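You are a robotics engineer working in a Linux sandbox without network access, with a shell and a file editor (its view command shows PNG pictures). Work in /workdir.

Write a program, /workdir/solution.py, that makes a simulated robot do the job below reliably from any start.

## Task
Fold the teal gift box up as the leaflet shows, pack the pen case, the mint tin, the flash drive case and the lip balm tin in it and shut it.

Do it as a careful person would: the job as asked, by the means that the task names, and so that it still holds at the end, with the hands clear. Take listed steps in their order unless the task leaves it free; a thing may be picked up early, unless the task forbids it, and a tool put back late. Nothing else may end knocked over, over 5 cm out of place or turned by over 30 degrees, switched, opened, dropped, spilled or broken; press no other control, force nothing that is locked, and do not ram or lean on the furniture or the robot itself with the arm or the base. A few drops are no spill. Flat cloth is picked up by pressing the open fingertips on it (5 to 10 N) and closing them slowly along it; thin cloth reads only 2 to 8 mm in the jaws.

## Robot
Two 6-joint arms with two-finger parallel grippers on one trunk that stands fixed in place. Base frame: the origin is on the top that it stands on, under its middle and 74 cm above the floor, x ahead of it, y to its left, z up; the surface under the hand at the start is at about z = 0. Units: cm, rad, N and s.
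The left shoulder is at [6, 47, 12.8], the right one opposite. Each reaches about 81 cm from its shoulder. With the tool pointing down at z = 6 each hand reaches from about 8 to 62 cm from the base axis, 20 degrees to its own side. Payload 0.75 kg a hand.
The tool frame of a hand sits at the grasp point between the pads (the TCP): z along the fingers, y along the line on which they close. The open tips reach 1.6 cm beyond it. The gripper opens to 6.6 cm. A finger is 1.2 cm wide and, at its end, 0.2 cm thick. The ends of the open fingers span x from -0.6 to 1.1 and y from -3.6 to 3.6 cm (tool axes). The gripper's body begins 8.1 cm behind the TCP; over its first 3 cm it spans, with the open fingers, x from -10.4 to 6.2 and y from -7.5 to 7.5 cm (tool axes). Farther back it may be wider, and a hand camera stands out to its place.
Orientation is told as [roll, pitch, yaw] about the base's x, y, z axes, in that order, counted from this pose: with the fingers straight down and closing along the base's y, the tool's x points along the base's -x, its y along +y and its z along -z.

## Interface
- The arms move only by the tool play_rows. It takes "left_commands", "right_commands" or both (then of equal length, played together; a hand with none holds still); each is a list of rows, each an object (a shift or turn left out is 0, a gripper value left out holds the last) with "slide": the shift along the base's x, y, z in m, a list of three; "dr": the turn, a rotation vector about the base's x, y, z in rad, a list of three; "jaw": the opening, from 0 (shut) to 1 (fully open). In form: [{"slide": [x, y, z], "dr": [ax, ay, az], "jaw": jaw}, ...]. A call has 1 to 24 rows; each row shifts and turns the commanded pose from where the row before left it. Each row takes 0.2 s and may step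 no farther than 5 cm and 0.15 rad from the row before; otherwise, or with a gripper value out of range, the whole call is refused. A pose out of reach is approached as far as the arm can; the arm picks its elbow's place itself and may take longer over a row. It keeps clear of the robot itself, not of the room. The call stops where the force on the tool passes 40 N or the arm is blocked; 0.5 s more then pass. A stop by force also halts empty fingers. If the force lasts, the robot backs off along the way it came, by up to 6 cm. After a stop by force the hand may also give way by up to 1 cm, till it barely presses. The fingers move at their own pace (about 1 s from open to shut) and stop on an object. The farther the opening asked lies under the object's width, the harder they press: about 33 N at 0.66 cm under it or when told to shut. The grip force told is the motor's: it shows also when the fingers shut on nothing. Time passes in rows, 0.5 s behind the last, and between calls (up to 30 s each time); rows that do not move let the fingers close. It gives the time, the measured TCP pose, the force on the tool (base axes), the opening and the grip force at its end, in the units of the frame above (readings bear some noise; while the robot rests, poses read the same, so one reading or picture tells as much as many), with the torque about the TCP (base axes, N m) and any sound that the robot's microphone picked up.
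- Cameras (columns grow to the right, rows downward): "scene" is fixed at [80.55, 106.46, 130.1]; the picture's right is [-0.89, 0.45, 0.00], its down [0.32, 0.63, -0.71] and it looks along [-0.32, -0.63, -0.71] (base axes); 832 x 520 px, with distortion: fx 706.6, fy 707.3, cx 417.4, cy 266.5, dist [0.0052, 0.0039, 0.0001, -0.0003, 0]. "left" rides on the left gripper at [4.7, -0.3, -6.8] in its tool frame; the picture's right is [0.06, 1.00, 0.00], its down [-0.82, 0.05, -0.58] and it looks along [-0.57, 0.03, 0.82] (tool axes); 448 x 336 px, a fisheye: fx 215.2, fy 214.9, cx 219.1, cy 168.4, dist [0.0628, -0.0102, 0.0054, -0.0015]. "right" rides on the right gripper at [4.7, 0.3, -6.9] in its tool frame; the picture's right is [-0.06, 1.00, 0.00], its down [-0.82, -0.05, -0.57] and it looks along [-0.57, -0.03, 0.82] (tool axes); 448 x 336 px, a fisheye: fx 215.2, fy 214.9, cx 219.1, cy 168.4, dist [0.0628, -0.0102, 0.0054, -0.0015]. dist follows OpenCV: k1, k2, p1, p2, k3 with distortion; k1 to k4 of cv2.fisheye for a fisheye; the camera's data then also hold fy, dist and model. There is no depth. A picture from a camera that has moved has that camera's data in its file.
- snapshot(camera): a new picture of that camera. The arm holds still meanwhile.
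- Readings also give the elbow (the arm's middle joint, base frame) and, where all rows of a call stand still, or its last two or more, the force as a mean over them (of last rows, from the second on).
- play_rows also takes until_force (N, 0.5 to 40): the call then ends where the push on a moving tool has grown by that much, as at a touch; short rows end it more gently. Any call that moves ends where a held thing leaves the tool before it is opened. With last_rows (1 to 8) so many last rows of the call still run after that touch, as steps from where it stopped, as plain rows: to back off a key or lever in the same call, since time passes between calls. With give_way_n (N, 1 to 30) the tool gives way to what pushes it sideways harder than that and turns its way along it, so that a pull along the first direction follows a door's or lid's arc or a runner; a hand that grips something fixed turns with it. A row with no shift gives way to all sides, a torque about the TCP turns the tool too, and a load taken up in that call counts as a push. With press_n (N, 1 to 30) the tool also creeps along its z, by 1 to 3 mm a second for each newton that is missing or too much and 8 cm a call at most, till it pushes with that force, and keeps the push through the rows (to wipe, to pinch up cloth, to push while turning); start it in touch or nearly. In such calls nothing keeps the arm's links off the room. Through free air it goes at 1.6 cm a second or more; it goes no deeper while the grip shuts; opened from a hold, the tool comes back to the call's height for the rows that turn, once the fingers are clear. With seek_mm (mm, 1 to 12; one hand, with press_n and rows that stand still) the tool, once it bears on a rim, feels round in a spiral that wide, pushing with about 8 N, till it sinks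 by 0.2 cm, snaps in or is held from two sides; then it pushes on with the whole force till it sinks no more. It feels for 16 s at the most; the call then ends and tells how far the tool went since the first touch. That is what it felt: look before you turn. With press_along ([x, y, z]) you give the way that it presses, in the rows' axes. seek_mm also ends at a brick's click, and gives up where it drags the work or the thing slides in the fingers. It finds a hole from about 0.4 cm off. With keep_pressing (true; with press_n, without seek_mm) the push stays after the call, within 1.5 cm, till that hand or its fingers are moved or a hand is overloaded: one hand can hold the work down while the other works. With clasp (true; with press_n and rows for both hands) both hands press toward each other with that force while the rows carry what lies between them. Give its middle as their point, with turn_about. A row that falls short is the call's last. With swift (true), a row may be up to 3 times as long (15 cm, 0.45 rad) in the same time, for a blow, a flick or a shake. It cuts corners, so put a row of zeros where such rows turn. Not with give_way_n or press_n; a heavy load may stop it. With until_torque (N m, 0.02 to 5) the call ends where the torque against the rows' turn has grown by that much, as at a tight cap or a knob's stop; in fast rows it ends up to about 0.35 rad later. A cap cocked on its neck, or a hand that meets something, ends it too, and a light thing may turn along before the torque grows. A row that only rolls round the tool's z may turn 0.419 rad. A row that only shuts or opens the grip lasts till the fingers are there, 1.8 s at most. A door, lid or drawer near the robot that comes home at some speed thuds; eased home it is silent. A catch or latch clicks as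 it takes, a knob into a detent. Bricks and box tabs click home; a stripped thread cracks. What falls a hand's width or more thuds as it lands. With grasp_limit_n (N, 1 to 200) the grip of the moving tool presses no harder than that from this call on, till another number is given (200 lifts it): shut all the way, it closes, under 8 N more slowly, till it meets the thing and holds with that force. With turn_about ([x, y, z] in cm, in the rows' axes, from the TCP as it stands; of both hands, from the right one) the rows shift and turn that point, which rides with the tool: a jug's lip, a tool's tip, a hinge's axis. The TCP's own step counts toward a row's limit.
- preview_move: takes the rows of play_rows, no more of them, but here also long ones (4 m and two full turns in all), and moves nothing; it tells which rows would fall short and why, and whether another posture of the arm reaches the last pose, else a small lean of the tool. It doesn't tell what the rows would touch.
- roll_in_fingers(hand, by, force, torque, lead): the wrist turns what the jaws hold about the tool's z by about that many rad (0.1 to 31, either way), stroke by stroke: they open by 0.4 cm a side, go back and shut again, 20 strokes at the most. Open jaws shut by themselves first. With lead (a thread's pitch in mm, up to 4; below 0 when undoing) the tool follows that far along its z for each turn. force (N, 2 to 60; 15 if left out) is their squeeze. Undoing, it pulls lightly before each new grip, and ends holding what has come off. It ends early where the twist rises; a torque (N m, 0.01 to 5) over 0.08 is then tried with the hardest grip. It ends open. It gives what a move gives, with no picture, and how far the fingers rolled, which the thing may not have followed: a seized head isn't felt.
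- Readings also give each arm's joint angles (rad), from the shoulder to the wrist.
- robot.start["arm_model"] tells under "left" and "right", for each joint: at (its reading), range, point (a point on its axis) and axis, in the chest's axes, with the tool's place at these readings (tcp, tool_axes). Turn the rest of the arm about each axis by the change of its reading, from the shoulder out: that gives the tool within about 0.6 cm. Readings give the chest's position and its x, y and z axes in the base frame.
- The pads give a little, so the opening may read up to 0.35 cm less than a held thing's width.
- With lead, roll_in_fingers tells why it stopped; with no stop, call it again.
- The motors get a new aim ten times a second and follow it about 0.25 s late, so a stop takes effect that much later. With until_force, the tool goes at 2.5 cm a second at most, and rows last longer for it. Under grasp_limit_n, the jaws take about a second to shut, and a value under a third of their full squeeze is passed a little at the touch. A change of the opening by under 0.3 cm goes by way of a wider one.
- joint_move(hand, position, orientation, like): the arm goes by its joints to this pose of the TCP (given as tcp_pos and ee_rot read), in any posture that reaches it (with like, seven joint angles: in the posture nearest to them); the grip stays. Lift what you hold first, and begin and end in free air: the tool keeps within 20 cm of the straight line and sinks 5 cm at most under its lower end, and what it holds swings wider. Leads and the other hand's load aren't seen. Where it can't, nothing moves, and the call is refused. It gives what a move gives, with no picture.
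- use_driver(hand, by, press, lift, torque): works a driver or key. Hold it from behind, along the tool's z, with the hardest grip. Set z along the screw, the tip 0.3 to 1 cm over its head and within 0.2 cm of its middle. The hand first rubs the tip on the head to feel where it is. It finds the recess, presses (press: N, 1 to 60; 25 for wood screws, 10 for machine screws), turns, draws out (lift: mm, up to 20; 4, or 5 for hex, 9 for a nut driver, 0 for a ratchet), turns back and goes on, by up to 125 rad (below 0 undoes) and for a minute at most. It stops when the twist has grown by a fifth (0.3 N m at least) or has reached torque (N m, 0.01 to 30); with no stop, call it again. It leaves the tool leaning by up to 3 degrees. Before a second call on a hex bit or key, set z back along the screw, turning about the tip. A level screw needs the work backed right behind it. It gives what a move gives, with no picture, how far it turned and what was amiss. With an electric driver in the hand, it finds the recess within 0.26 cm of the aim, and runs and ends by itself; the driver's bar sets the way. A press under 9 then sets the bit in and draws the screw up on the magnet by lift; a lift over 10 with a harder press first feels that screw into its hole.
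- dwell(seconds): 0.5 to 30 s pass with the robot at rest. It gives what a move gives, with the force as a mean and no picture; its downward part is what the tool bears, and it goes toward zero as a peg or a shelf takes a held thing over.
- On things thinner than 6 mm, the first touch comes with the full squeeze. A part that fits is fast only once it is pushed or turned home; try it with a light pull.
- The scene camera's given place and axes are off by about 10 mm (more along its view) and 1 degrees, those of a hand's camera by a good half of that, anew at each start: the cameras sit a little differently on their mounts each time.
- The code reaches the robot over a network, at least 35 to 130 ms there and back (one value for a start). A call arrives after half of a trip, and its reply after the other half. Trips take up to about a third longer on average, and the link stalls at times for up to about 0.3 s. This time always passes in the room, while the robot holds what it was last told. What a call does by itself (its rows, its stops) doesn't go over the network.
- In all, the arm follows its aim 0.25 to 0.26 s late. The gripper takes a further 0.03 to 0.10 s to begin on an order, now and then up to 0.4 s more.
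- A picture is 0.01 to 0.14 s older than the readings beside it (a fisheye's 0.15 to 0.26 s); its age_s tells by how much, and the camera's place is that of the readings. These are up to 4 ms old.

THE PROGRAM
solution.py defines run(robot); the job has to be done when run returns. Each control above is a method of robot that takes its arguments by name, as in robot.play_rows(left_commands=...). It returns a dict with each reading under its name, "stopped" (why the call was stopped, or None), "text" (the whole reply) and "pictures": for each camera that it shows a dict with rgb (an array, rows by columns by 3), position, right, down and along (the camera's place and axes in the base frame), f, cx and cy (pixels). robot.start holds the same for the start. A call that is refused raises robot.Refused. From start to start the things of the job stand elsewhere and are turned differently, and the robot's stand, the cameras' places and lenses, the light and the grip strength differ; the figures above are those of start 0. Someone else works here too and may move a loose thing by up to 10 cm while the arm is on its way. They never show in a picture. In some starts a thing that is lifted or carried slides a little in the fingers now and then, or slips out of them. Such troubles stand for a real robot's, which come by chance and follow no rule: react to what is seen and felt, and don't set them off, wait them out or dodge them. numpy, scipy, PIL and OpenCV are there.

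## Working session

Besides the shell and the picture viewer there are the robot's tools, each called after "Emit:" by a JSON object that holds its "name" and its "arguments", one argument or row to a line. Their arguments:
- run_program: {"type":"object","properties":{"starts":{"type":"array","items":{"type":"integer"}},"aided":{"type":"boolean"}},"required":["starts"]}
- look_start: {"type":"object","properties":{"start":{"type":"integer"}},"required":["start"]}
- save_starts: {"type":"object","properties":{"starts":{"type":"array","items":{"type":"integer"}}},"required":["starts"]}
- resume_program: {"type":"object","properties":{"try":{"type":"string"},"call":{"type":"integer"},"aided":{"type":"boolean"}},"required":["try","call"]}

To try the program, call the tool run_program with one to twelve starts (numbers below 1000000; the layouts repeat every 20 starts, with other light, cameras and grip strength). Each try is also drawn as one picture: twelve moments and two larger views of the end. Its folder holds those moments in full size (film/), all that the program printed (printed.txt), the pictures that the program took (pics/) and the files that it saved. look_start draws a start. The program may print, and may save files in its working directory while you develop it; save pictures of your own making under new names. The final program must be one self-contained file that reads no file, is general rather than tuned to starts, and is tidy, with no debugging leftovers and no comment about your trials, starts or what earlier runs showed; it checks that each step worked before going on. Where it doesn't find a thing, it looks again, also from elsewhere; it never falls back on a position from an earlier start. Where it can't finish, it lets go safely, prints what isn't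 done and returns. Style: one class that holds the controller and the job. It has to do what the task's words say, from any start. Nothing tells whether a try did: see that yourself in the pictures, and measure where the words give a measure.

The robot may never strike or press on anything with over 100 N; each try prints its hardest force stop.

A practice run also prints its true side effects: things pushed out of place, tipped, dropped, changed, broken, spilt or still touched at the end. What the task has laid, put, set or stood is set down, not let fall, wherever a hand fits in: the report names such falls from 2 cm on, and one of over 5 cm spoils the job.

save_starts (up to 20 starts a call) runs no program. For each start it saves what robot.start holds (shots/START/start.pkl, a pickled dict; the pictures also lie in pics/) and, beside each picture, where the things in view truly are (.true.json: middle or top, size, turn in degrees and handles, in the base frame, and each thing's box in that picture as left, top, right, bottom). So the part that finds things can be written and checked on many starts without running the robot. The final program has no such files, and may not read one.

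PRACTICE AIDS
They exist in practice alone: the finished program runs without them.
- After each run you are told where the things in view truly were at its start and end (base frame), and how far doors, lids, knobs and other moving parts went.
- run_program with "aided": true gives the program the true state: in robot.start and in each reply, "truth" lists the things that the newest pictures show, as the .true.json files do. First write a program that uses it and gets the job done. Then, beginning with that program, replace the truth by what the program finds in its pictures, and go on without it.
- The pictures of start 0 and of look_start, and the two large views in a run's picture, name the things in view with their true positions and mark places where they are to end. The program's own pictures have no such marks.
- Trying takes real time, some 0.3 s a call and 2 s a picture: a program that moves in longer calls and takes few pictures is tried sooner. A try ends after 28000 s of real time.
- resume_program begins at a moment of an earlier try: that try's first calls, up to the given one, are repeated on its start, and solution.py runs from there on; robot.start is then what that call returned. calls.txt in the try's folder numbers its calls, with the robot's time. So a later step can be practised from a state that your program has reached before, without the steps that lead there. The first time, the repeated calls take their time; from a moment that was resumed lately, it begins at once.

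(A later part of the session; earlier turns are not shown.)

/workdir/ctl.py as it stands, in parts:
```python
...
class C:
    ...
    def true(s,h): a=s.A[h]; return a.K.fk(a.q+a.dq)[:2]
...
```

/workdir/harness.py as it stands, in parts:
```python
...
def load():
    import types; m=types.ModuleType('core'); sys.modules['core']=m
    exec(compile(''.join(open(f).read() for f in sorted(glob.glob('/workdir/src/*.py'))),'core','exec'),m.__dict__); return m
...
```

Emit:
{"name": "run_program", "arguments": {
  "starts": [48,52,55,58],
  "aided": true
}}

```text
start 48: the program ran to its end; ended at 1502 s after 828 calls; force stops 0; side effects: none; picture: runs/084_start48/film.png
truly, at the start (base frame, cm): teal gift box middle [20.0, -12.0, 0.2], turned 90.0 degrees; pen case middle [22.8, 31.9, 1.4], turned 10.0 degrees; teal gift box inside top [19.8, -12.0, 0.3], turned 90.0 degrees; mint tin middle [19.9, 23.8, 1.3], turned 10.0 degrees; flash drive case middle [28.4, 25.3, 1.4], turned 10.0 degrees; lip balm tin middle [25.5, 16.9, 1.4], turned 10.0 degrees; teal gift box right front ear middle [29.7, 0.0, 0.2], turned to -0.0 degrees (shut 90.0, open 0.0); teal gift box right side middle [20.0, 0.0, 0.2], turned to 0.0 degrees (shut 90.0, open 0.0); teal gift box front wall middle [29.5, -12.0, 0.2], turned to -0.0 degrees (shut 90.0, open 0.0); teal gift box wall top middle [32.2, -12.0, 0.2], turned to -0.0 degrees (shut 90.0, open 0.0); teal gift box inner wall middle [34.8, -12.0, 0.2], turned to 0.0 degrees (shut 90.0, open 0.0); teal gift box right back ear middle [10.5, 0.0, 0.2], turned to 0.0 degrees (shut 90.0, open 0.0); teal gift box back wall middle [10.4, -12.0, 0.2], turned to -0.0 degrees (shut 90.0, open 0.0); teal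 gift box left front ear middle [29.7, -24.0, 0.2], turned to -0.0 degrees (shut 90.0, open 0.0); gift tray middle [24.3, 24.0, 0.6], turned 10.0 degrees; teal gift box left side middle [20.0, -24.0, 0.2], turned to 0.0 degrees (shut 90.0, open 0.0)
truly, at the end (base frame, cm): teal gift box inside top [30.3, -14.6, 0.3], turned 88.0 degrees; teal gift box left side middle [30.1, -24.2, 2.5], turned to 91.1 degrees (shut 90.0, open 0.0); teal gift box left lid wing middle [29.6, -23.5, 2.7], turned to 97.7 degrees (shut 90.0, open 0.0); gift tray middle [24.3, 24.0, 0.6], turned 10.0 degrees; teal gift box lid middle [29.8, -14.6, 4.5], turned to 95.3 degrees (shut 90.0, open 0.0); teal gift box wall top middle [37.3, -14.9, 4.9], turned to 76.8 degrees (shut 90.0, open 0.0); teal gift box inner wall middle [36.9, -14.9, 2.7], turned to 102.1 degrees (shut 90.0, open 0.0); teal gift box lid flap middle [36.5, -14.8, 2.3], turned to 84.4 degrees (shut 90.0, open 0.0); teal gift box front wall middle [37.7, -14.9, 2.5], turned to 89.6 degrees (shut 90.0, open 0.0); teal gift box back wall middle [23.2, -14.3, 2.5], turned to 87.5 degrees (shut 90.0, open 0.0); teal gift box right lid wing middle [30.4, -5.5, 2.7], turned to 95.3 degrees (shut 90.0, open 0.0); teal gift box right side middle [30.9, -4.9, 2.5], turned to 89.7 degrees (shut 90.0, open 0.0)
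truly, parts that move: teal gift box right front ear turns from 90 (shut) to 0 (open) degrees: -0 at the start, -36.2 to 155.1 on the way, 89.6 at the end; teal gift box right side turns from 90 (shut) to 0 (open) degrees: 0 at the start, 0 to 150.6 on the way, 89.7 at the end; teal gift box front wall turns from 90 (shut) to 0 (open) degrees: -0 at the start, -0.5 to 90.7 on the way, 89.6 at the end; teal gift box wall top turns from 90 (shut) to 0 (open) degrees: -0 at the start, -0.2 to 79.6 on the way, 76.8 at the end; teal gift box inner wall turns from 90 (shut) to 0 (open) degrees: 0 at the start, 0 to 140.6 on the way, 102.1 at the end; teal gift box right back ear turns from 90 (shut) to 0 (open) degrees: 0 at the start, -36.7 to 152.4 on the way, 89.7 at the end; teal gift box back wall turns from 90 (shut) to 0 (open) degrees: -0 at the start, -1.1 to 90.5 on the way, 87.5 at the end; teal gift box left front ear turns from 90 (shut) to 0 (open) degrees: -0 at the start, -47 to 155.3 on the way, 89.6 at the end
The box is folded, packed and shut.

start 52: the program ran to its end; ended at 1501 s after 885 calls; force stops 0; side effects: none; picture: runs/084_start52/film.png
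truly, at the start (base frame, cm): teal gift box middle [20.0, -17.0, 0.2], turned 90.0 degrees; pen case middle [12.8, 18.1, 1.4], turned 153.0 degrees; teal gift box inside top [19.8, -17.0, 0.3], turned 90.0 degrees; mint tin middle [20.1, 22.8, 1.3], turned 153.0 degrees; flash drive case middle [12.4, 26.7, 1.4], turned 153.0 degrees; lip balm tin middle [19.7, 31.6, 1.4], turned 153.0 degrees; teal gift box right front ear middle [29.7, -5.0, 0.2], turned to -0.0 degrees (shut 90.0, open 0.0); teal gift box inner wall middle [34.8, -17.0, 0.2], turned to 0.0 degrees (shut 90.0, open 0.0); teal gift box wall top middle [32.2, -17.0, 0.2], turned to -0.0 degrees (shut 90.0, open 0.0); teal gift box front wall middle [29.5, -17.0, 0.2], turned to -0.0 degrees (shut 90.0, open 0.0); teal gift box right side middle [20.0, -5.0, 0.2], turned to 0.0 degrees (shut 90.0, open 0.0); gift tray middle [16.5, 25.2, 0.6], turned 153.0 degrees; teal gift box right back ear middle [10.5, -5.0, 0.2], turned to 0.0 degrees (shut 90.0, open 0.0); teal gift box left front ear middle [29.7, -29.0, 0.2], turned to -0.0 degrees (shut 90.0, open 0.0); teal gift box back wall middle [10.4, -17.0, 0.2], turned to -0.0 degrees (shut 90.0, open 0.0); teal gift box left side middle [20.0, -29.0, 0.2], turned to 0.0 degrees (shut 90.0, open 0.0)
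truly, at the end (base frame, cm): teal gift box inside top [30.0, -15.1, 0.3], turned 87.0 degrees; teal gift box left side middle [29.8, -24.7, 2.5], turned to 91.3 degrees (shut 90.0, open 0.0); teal gift box left lid wing middle [29.3, -24.1, 2.7], turned to 96.3 degrees (shut 90.0, open 0.0); gift tray middle [16.5, 25.2, 0.6], turned 153.0 degrees; teal gift box lid middle [29.5, -15.1, 4.5], turned to 95.3 degrees (shut 90.0, open 0.0); teal gift box wall top middle [37.1, -15.4, 4.9], turned to 85.2 degrees (shut 90.0, open 0.0); teal gift box inner wall middle [36.7, -15.4, 2.6], turned to 93.9 degrees (shut 90.0, open 0.0); teal gift box lid flap middle [36.2, -15.4, 2.3], turned to 84.3 degrees (shut 90.0, open 0.0); teal gift box front wall middle [37.4, -15.4, 2.5], turned to 89.4 degrees (shut 90.0, open 0.0); teal gift box back wall middle [23.0, -14.8, 2.5], turned to 87.5 degrees (shut 90.0, open 0.0); teal gift box right lid wing middle [30.1, -6.2, 2.8], turned to 99.1 degrees (shut 90.0, open 0.0); teal gift box right side middle [30.7, -5.4, 2.5], turned to 89.7 degrees (shut 90.0, open 0.0)
truly, parts that move: teal gift box right front ear turns from 90 (shut) to 0 (open) degrees: -0 at the start, -37.2 to 153.4 on the way, 89.6 at the end; teal gift box inner wall turns from 90 (shut) to 0 (open) degrees: 0 at the start, 0 to 136.6 on the way, 93.9 at the end; teal gift box wall top turns from 90 (shut) to 0 (open) degrees: -0 at the start, -0.6 to 88.1 on the way, 85.2 at the end; teal gift box front wall turns from 90 (shut) to 0 (open) degrees: -0 at the start, -0.3 to 90.7 on the way, 89.4 at the end; teal gift box right side turns from 90 (shut) to 0 (open) degrees: 0 at the start, 0 to 150.9 on the way, 89.7 at the end; teal gift box right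 back ear turns from 90 (shut) to 0 (open) degrees: 0 at the start, -37.7 to 153.9 on the way, 89.4 at the end; teal gift box left front ear turns from 90 (shut) to 0 (open) degrees: -0 at the start, -56.5 to 155.9 on the way, 89.6 at the end; teal gift box back wall turns from 90 (shut) to 0 (open) degrees: -0 at the start, -0.6 to 90.5 on the way, 87.5 at the end
The box is folded, packed and shut.

start 55: the program ran to its end; ended at 1503 s after 906 calls; force stops 0; side effects: none; picture: runs/084_start55/film.png
truly, at the start (base frame, cm): teal gift box middle [20.0, -17.0, 0.2], turned 90.0 degrees; pen case middle [14.0, 16.7, 1.4], turned 142.0 degrees; teal gift box inside top [19.8, -17.0, 0.3], turned 90.0 degrees; mint tin middle [22.0, 19.9, 1.3], turned 142.0 degrees; flash drive case middle [15.2, 25.3, 1.4], turned 142.0 degrees; lip balm tin middle [23.4, 28.7, 1.4], turned 142.0 degrees; teal gift box right front ear middle [29.7, -5.0, 0.2], turned to -0.0 degrees (shut 90.0, open 0.0); teal gift box inner wall middle [34.8, -17.0, 0.2], turned to 0.0 degrees (shut 90.0, open 0.0); teal gift box wall top middle [32.2, -17.0, 0.2], turned to -0.0 degrees (shut 90.0, open 0.0); teal gift box front wall middle [29.5, -17.0, 0.2], turned to -0.0 degrees (shut 90.0, open 0.0); teal gift box right side middle [20.0, -5.0, 0.2], turned to 0.0 degrees (shut 90.0, open 0.0); teal gift box left front ear middle [29.7, -29.0, 0.2], turned to -0.0 degrees (shut 90.0, open 0.0); teal gift box right back ear middle [10.5, -5.0, 0.2], turned to 0.0 degrees (shut 90.0, open 0.0); gift tray middle [18.9, 23.0, 0.6], turned 142.0 degrees; teal gift box back wall middle [10.4, -17.0, 0.2], turned to -0.0 degrees (shut 90.0, open 0.0); teal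 gift box left side middle [20.0, -29.0, 0.2], turned to 0.0 degrees (shut 90.0, open 0.0)
truly, at the end (base frame, cm): teal gift box inside top [31.3, -14.5, 0.3], turned 87.0 degrees; teal gift box left side middle [31.0, -24.1, 2.5], turned to 91.1 degrees (shut 90.0, open 0.0); teal gift box left lid wing middle [30.5, -23.6, 2.7], turned to 94.9 degrees (shut 90.0, open 0.0); gift tray middle [18.9, 23.0, 0.6], turned 142.0 degrees; teal gift box lid middle [30.8, -14.5, 4.5], turned to 95.3 degrees (shut 90.0, open 0.0); teal gift box wall top middle [38.3, -14.9, 4.9], turned to 82.5 degrees (shut 90.0, open 0.0); teal gift box inner wall middle [38.0, -14.9, 2.6], turned to 96.6 degrees (shut 90.0, open 0.0); teal gift box lid flap middle [37.5, -14.9, 2.3], turned to 84.4 degrees (shut 90.0, open 0.0); teal gift box front wall middle [38.7, -15.0, 2.5], turned to 89.4 degrees (shut 90.0, open 0.0); teal gift box back wall middle [24.2, -14.2, 2.5], turned to 87.5 degrees (shut 90.0, open 0.0); teal gift box right lid wing middle [31.5, -5.5, 2.7], turned to 95.8 degrees (shut 90.0, open 0.0); teal gift box right side middle [32.0, -4.9, 2.5], turned to 89.7 degrees (shut 90.0, open 0.0)
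truly, parts that move: teal gift box right front ear turns from 90 (shut) to 0 (open) degrees: -0 at the start, -36.6 to 154.6 on the way, 89.6 at the end; teal gift box inner wall turns from 90 (shut) to 0 (open) degrees: 0 at the start, 0 to 139.5 on the way, 96.6 at the end; teal gift box wall top turns from 90 (shut) to 0 (open) degrees: -0 at the start, -0.4 to 85.4 on the way, 82.5 at the end; teal gift box front wall turns from 90 (shut) to 0 (open) degrees: -0 at the start, -0.3 to 90.7 on the way, 89.4 at the end; teal gift box right side turns from 90 (shut) to 0 (open) degrees: 0 at the start, 0 to 150.7 on the way, 89.7 at the end; teal gift box left front ear turns from 90 (shut) to 0 (open) degrees: -0 at the start, -56 to 155 on the way, 89.6 at the end; teal gift box right back ear turns from 90 (shut) to 0 (open) degrees: 0 at the start, -37.1 to 154.4 on the way, 89.4 at the end; teal gift box back wall turns from 90 (shut) to 0 (open) degrees: -0 at the start, -0.6 to 90.5 on the way, 87.5 at the end
Trying to pack the mint tin: the fingers missed the mint tin.
The box is folded, packed and shut.

start 58: the program ran to its end; ended at 1634 s after 960 calls; force stops 0; side effects: none; picture: runs/084_start58/film.png
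truly, at the start (base frame, cm): teal gift box middle [25.0, -12.0, 0.2], turned 90.0 degrees; pen case middle [20.0, 32.3, 1.4], turned 57.0 degrees; teal gift box inside top [24.8, -12.0, 0.3], turned 90.0 degrees; mint tin middle [23.9, 24.6, 1.3], turned 57.0 degrees; flash drive case middle [28.6, 31.8, 1.4], turned 57.0 degrees; lip balm tin middle [32.7, 24.0, 1.4], turned 57.0 degrees; teal gift box right side middle [25.0, 0.0, 0.2], turned to 0.0 degrees (shut 90.0, open 0.0); teal gift box right front ear middle [34.7, 0.0, 0.2], turned to -0.0 degrees (shut 90.0, open 0.0); teal gift box front wall middle [34.5, -12.0, 0.2], turned to -0.0 degrees (shut 90.0, open 0.0); teal gift box right back ear middle [15.5, 0.0, 0.2], turned to 0.0 degrees (shut 90.0, open 0.0); teal gift box wall top middle [37.2, -12.0, 0.2], turned to -0.0 degrees (shut 90.0, open 0.0); teal gift box inner wall middle [39.8, -12.0, 0.2], turned to 0.0 degrees (shut 90.0, open 0.0); teal gift box back wall middle [15.4, -12.0, 0.2], turned to -0.0 degrees (shut 90.0, open 0.0); teal gift box right lid wing middle [6.2, -1.0, 0.2], turned to 0.0 degrees (shut 90.0, open 0.0); teal gift box left side middle [25.0, -24.0, 0.2], turned to 0.0 degrees (shut 90.0, open 0.0); teal gift box left front ear middle [34.7, -24.0, 0.2], turned to -0.0 degrees (shut 90.0, open 0.0)
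truly, at the end (base frame, cm): teal gift box inside top [30.3, -14.7, 0.3], turned 88.0 degrees; gift tray middle [26.7, 27.9, 0.6], turned 57.0 degrees; teal gift box left side middle [30.1, -24.3, 2.5], turned to 91.2 degrees (shut 90.0, open 0.0); teal gift box left lid wing middle [29.6, -23.6, 2.7], turned to 96.9 degrees (shut 90.0, open 0.0); teal gift box lid middle [29.8, -14.6, 4.5], turned to 95.3 degrees (shut 90.0, open 0.0); teal gift box wall top middle [37.3, -15.0, 4.9], turned to 77.0 degrees (shut 90.0, open 0.0); teal gift box inner wall middle [36.9, -15.0, 2.7], turned to 101.9 degrees (shut 90.0, open 0.0); teal gift box lid flap middle [36.5, -14.9, 2.3], turned to 84.4 degrees (shut 90.0, open 0.0); teal gift box front wall middle [37.6, -15.0, 2.5], turned to 89.6 degrees (shut 90.0, open 0.0); teal gift box back wall middle [23.2, -14.4, 2.5], turned to 87.5 degrees (shut 90.0, open 0.0); teal gift box right lid wing middle [30.4, -5.6, 2.7], turned to 95.2 degrees (shut 90.0, open 0.0); teal gift box right side middle [30.9, -5.0, 2.5], turned to 89.8 degrees (shut 90.0, open 0.0)
truly, parts that move: teal gift box right side turns from 90 (shut) to 0 (open) degrees: 0 at the start, 0 to 150.2 on the way, 89.8 at the end; teal gift box right front ear turns from 90 (shut) to 0 (open) degrees: -0 at the start, -34.6 to 157.1 on the way, 89.6 at the end; teal gift box front wall turns from 90 (shut) to 0 (open) degrees: -0 at the start, -0.2 to 90.7 on the way, 89.6 at the end; teal gift box right back ear turns from 90 (shut) to 0 (open) degrees: 0 at the start, -35.1 to 154.7 on the way, 89.4 at the end; teal gift box wall top turns from 90 (shut) to 0 (open) degrees: -0 at the start, -0.7 to 79.7 on the way, 77 at the end; teal gift box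 inner wall turns from 90 (shut) to 0 (open) degrees: 0 at the start, 0 to 138.6 on the way, 101.9 at the end; teal gift box back wall turns from 90 (shut) to 0 (open) degrees: -0 at the start, -0.9 to 90.5 on the way, 87.5 at the end; teal gift box right lid wing turns from 90 (shut) to 0 (open) degrees: 0 at the start, 0 to 161.8 on the way, 95.2 at the end
Trying to roll the front wall in: the tabs did not click home.
The box is folded, packed and shut.
```

```bash
cd /workdir; W=200 ./Q 4; awk '/===== mint/{p=1} /===== flash/{p=0} p' runs/084_start55/log.txt | grep -v "wait $" | cut -c1-150; awk '/===== roll/{p=1} /===== wing_near/{p=0} p' runs/084_start58/log.txt | grep -E "pinched|press |choose .* \(90|click|wait |TROUBLE" | grep -v "wait $" | cut -c1-110; ls shots/17/pics
```

```text
## runs/084_start48: find_blank@0/0 sides@15/19 ears_far@68/153 ears_near@149/312 front@214/446 roll@280/580 wing_near@350/704 wing_far@415/829 flap@481/951 raise_lid@541/1074 bring@566/1121 pen@584/1152 mint@631/1212 flash@676/1273 lip@722/1334 shut@765/1385 end@827/1501 
345   TXT ['heard: click, click']
828 final {'fe+': 90, 's+': 90, 'front': 90, 'top': 77, 'inner': 102, 'be+': 90, 'back': 88, 'fe-': 90, 's-': 91, 'be-': 90, 'w-': 98, 'lid': 95, 'w+': 95, 'flap': 84}
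## runs/084_start52: find_blank@0/0 sides@15/18 ears_far@68/146 ears_near@149/294 front@214/420 roll@279/546 wing_near@354/673 wing_far@420/789 flap@537/980 raise_lid@599/1089 bring@624/1135 pen@642/1165 mint@690/1238 flash@733/1283 lip@779/1343 shut@822/1389 end@884/1500 
349   TXT ['heard: click, click']
885 final {'fe+': 90, 'inner': 94, 'top': 85, 'front': 89, 's+': 90, 'be+': 89, 'fe-': 90, 'back': 88, 's-': 91, 'be-': 90, 'w-': 96, 'lid': 95, 'w+': 99, 'flap': 84}
## runs/084_start55: find_blank@0/0 sides@15/18 ears_far@70/147 ears_near@151/294 front@216/422 roll@282/551 wing_near@359/684 wing_far@424/798 flap@502/933 raise_lid@565/1056 bring@608/1130 pen@626/1159 mint@671/1213 flash@755/1299 lip@799/1344 shut@842/1390 end@905/1503 
355   TXT ['heard: click, click']
695 TROUBLE the fingers missed the mint tin
906 final {'fe+': 90, 'inner': 97, 'top': 82, 'front': 89, 's+': 90, 'fe-': 90, 'be+': 89, 'back': 88, 's-': 91, 'be-': 90, 'w-': 95, 'lid': 95, 'w+': 96, 'flap': 84}
## runs/084_start58: find_blank@0/0 sides@15/18 ears_far@82/170 ears_near@163/318 front@228/447 roll@294/577 wing_near@464/866 wing_far@531/985 flap@604/1115 raise_lid@655/1208 bring@698/1284 pen@716/1315 mint@760/1364 flash@806/1418 lip@854/1475 shut@897/1520 end@959/1633 
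393 TROUBLE the tabs did not click home
458   TXT ['heard: click, click']
960 final {'s+': 90, 'fe+': 90, 'front': 90, 'be+': 89, 'top': 77, 'inner': 102, 'back': 88, 'w+': 95, 's-': 91, 'fe-': 90, 'be-': 90, 'w-': 97, 'lid': 95, 'flap': 84}
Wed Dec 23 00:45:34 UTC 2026
671 ===== mint 1213.6
676 see mint 0.78 [ -8.1  27.3 -37.2] err [-0.3 -0.4  0.5] off 
677 choose 1.0 (np.float64(52.8), 24, -90, 0)
680 see mint 0.83 [ -8.2  27.4 -38.5] err [-0.4 -0.3 -0.8] off 
695 grip 0.8 0.78 [-0.1 -0.   0.1] [ 2. -2. -2.] 0.0 
695 TROUBLE the fingers missed the mint tin
710 look r  0.95/399 d [0.59 0.68 0.01]  
712 look l  0.94/453 d [-0.21  0.44 -0.07]  
717 see mint 0.73 [-11.8  26.  -31.3] err [-0.4 -0.4 -2.6] off 
718 choose 1.0 (np.float64(58.7), 24, -90, 0)
721 see mint 0.83 [-11.8  26.2 -29.2] err [-0.4 -0.2 -0.5] off 
736 grip 0.75 0.65 [-0.1 -0.  -0. ] [ 1.  0. -0.] 5.5 
741 look l  0.96/247 d [ 0.18 -0.11  0.04]  
741 see mint 0.83 [1.4 0.3 0.7] err [-0.6 -0.3  0.3] off [0.1 0.2]
749 put 0.08 [ 0.  -0.2  0.3] [ 2. -3.  5.] 5.5 
751 set_down  back=38 box[30.6, -7.4, 0.2, 90.0, 0]
755 look l  0.96/338 d [-0.43  0.01  0.01]  
755 see mint 0.74 [ 1.  -5.3  1.4] err [-0.7 -0.3  0.7] off [-0.2 -0.1]
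348 pinched [ 0.  0. -0.] [-9. -4.  2.] 0.84 
350 choose 0.6 (90, 40, 0, np.float64(0.0))
358 wait top=56 inner=121
358 press 10 1.01 [-0.2  0.  -0.1] [ 1.  2. 10.] 0.01 
360 wait top=59 inner=120
360 press 16 1.0 [-0.2  0.  -0.1] [ 3. -1. 16.] 0.01 
362 wait top=65 inner=114
362 press 21 0.94 [-0.4  0.1 -0.2] [ 2.  1. 19.] 0.01 
364 wait top=68 inner=111
364 press 26 0.94 [-0.4  0.1 -0.2] [ 4. -3. 22.] 0.01 
366 wait top=71 inner=109 fe-=90
366 press 30 0.94 [-0.4  0.1 -0.2] [ 7. -6. 27.] 0.01 
368 press 34 0.95 [-0.4  0.1 -0.3] [ 6. -4. 28.] 0.01 
370 wait top=72 inner=108
370 press 37 0.95 [-0.5  0.2 -0.3] [ 5. -3. 29.] 0.01 
376 wait top=66 inner=114
376 press 10 0.91 [-0.2  0.2 -0.2] [ 5. -1. 12.] 0.01 
378 press 16 0.91 [-0.3  0.2 -0.2] [ 5. -3. 16.] 0.01 
380 press 21 0.91 [-0.3  0.2 -0.2] [ 3.  1. 18.] 0.01 
382 wait top=70 inner=110
382 press 26 0.92 [-0.3  0.2 -0.2] [ 6. -3. 23.] 0.01 
384 wait top=71 inner=110
384 press 30 0.92 [-0.3  0.2 -0.2] [ 7. -4. 27.] 0.01 
386 wait box[29.9, -16.0, 0.2, 91.0, 0]
386 press 34 0.92 [-0.3  0.2 -0.3] [ 9. -5. 29.] 0.01 
388 wait top=72 inner=108
388 press 37 0.92 [-0.4  0.2 -0.3] [ 9. -6. 32.] 0.01 
393 TROUBLE the tabs did not click home
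444 pinched [ 0. -0.  0.] [-6. -1.  0.] 0.84 
446 choose 0.6 (90, 40, 0, np.float64(0.0))
454 wait top=68 inner=111
454 press 10 0.94 [-0.4  0.1 -0.1] [-1.  4.  9.] 0.0 
456 wait top=73 inner=108
456 press 16 0.94 [-0.4  0.1 -0.2] [ 4. -4. 15.] 0.0 
458   TXT ['heard: click, click']
458 wait top=80 inner=101
458 press 21 0.95 [-0.5  0.1 -0.3] [ 7. -8. 20.] 0.0 
460 wait be-=87
460 press 26 0.95 [-0.5  0.1 -0.3] [ 7. -6. 23.] 0.0 
000_left.json
000_left.png
000_left.true.json
000_right.json
000_right.png
000_right.true.json
000_scene.json
000_scene.png
000_scene.true.json
```

Emit:
{"name": "look_start", "arguments": {
  "start": 17
}}

```text
clock: 0.0
left_tcp_pos: [35.3, 2.75, 20.58]
left_ee_rot: [0.012, 0.009, -0.001]
left_contact_force: [1.5, -1.4, -0.1]
left_wrist_torque: [0.04, 0.0, 0.01]
left_opening: 6.58
left_finger_force: 0.2
left_joint angles: [0.986, 0.778, 0.0, 0.433, 0.002, 1.946, 0.983]
left_elbow: [19.94, 25.76, 30.23]
right_tcp_pos: [37.16, -34.65, 25.88]
right_ee_rot: [-0.005, 0.009, 0.0]
right_contact_force: [0.4, 0.2, 0.2]
right_wrist_torque: [0.02, -0.02, 0.01]
right_opening: 6.6
right_finger_force: 0.1
right_joint angles: [0.379, -0.07, 0.0, 1.552, -0.002, 1.67, 0.377]
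right_elbow: [9.73, -45.6, 43.39]
chest position: [0.01, 0.01, 12.8]
chest axes: [[1.0, 0.0, 0.0], [0.0, 1.0, 0.0], [0.0, 0.0, 1.0]]
pictures: runs/085_start17/pics/000_scene.png, runs/085_start17/pics/000_right.png, runs/085_start17/pics/000_left.png
```

View /workdir/runs/085_start17/pics/000_scene.png

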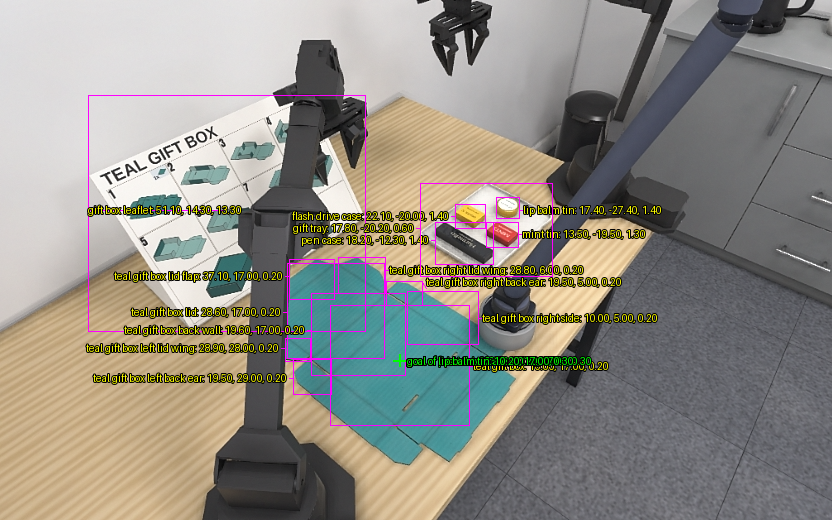

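```bash
cd /workdir; python3 - <<'E'
import json
for c in('scene','left','right'):
    t=json.load(open(f'shots/17/pics/000_{c}.true.json'))
    for x in (t if isinstance(t,list) else t.get('things',t)):
        if not x['name'].startswith('teal gift box '): print(c,{k:v for k,v in x.items() if k!='box'})
E
```

```text
scene {'name': 'teal gift box', 'centre': [10.0, 17.0, 0.2], 'size': [19.3, 14.3, 0.3], 'yaw': -90.0, 'tilt': 0, 'foot_top_z': [0.0, 0.3]}
scene {'name': 'pen case', 'centre': [18.2, -12.3, 1.4], 'size': [13.0, 3.2, 2.0], 'yaw': -3.0, 'tilt': 0, 'foot_top_z': [0.4, 2.4]}
scene {'name': 'mint tin', 'centre': [13.5, -19.5, 1.3], 'size': [5.6, 3.8, 1.8], 'yaw': -3.0, 'tilt': 0, 'foot_top_z': [0.4, 2.2]}
scene {'name': 'flash drive case', 'centre': [22.1, -20.0, 1.4], 'size': [5.4, 4.0, 1.9], 'yaw': -3.0, 'tilt': 0, 'foot_top_z': [0.4, 2.3]}
scene {'name': 'lip balm tin', 'centre': [17.4, -27.4, 1.4], 'size': [5.0, 5.0, 1.9], 'yaw': -3.0, 'tilt': 0, 'foot_top_z': [0.4, 2.3]}
scene {'name': 'gift box leaflet', 'centre': [51.1, 14.3, 13.3], 'size': [42.0, 19.3, 26.5], 'yaw': -94.0, 'tilt': 0, 'foot_top_z': [0.0, 26.5]}
scene {'name': 'gift tray', 'centre': [17.8, -20.2, 0.6], 'size': [18.0, 24.0, 1.2], 'yaw': -3.0, 'tilt': 0, 'foot_top_z': [0.0, 1.2]}
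left {'name': 'teal gift box', 'centre': [10.0, 17.0, 0.2], 'size': [19.3, 14.3, 0.3], 'yaw': -90.0, 'tilt': 0, 'foot_top_z': [0.0, 0.3]}
left {'name': 'pen case', 'centre': [18.2, -12.3, 1.4], 'size': [13.0, 3.2, 2.0], 'yaw': -3.0, 'tilt': 0, 'foot_top_z': [0.4, 2.4]}
left {'name': 'mint tin', 'centre': [13.5, -19.5, 1.3], 'size': [5.6, 3.8, 1.8], 'yaw': -3.0, 'tilt': 0, 'foot_top_z': [0.4, 2.2]}
left {'name': 'flash drive case', 'centre': [22.1, -20.0, 1.4], 'size': [5.4, 4.0, 1.9], 'yaw': -3.0, 'tilt': 0, 'foot_top_z': [0.4, 2.3]}
left {'name': 'lip balm tin', 'centre': [17.4, -27.4, 1.4], 'size': [5.0, 5.0, 1.9], 'yaw': -3.0, 'tilt': 0, 'foot_top_z': [0.4, 2.3]}
left {'name': 'gift box leaflet', 'centre': [51.1, 14.3, 13.3], 'size': [42.0, 19.3, 26.5], 'yaw': -94.0, 'tilt': 0, 'foot_top_z': [0.0, 26.5]}
left {'name': 'gift tray', 'centre': [17.8, -20.2, 0.6], 'size': [18.0, 24.0, 1.2], 'yaw': -3.0, 'tilt': 0, 'foot_top_z': [0.0, 1.2]}
right {'name': 'teal gift box', 'centre': [10.0, 17.0, 0.2], 'size': [19.3, 14.3, 0.3], 'yaw': -90.0, 'tilt': 0, 'foot_top_z': [0.0, 0.3]}
right {'name': 'pen case', 'centre': [18.2, -12.3, 1.4], 'size': [13.0, 3.2, 2.0], 'yaw': -3.0, 'tilt': 0, 'foot_top_z': [0.4, 2.4]}
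right {'name': 'mint tin', 'centre': [13.5, -19.5, 1.3], 'size': [5.6, 3.8, 1.8], 'yaw': -3.0, 'tilt': 0, 'foot_top_z': [0.4, 2.2]}
right {'name': 'flash drive case', 'centre': [22.1, -20.0, 1.4], 'size': [5.4, 4.0, 1.9], 'yaw': -3.0, 'tilt': 0, 'foot_top_z': [0.4, 2.3]}
right {'name': 'lip balm tin', 'centre': [17.4, -27.4, 1.4], 'size': [5.0, 5.0, 1.9], 'yaw': -3.0, 'tilt': 0, 'foot_top_z': [0.4, 2.3]}
right {'name': 'gift box leaflet', 'centre': [51.1, 14.3, 13.3], 'size': [42.0, 19.3, 26.5], 'yaw': -94.0, 'tilt': 0, 'foot_top_z': [0.0, 26.5]}
right {'name': 'gift tray', 'centre': [17.8, -20.2, 0.6], 'size': [18.0, 24.0, 1.2], 'yaw': -3.0, 'tilt': 0, 'foot_top_z': [0.0, 1.2]}
```

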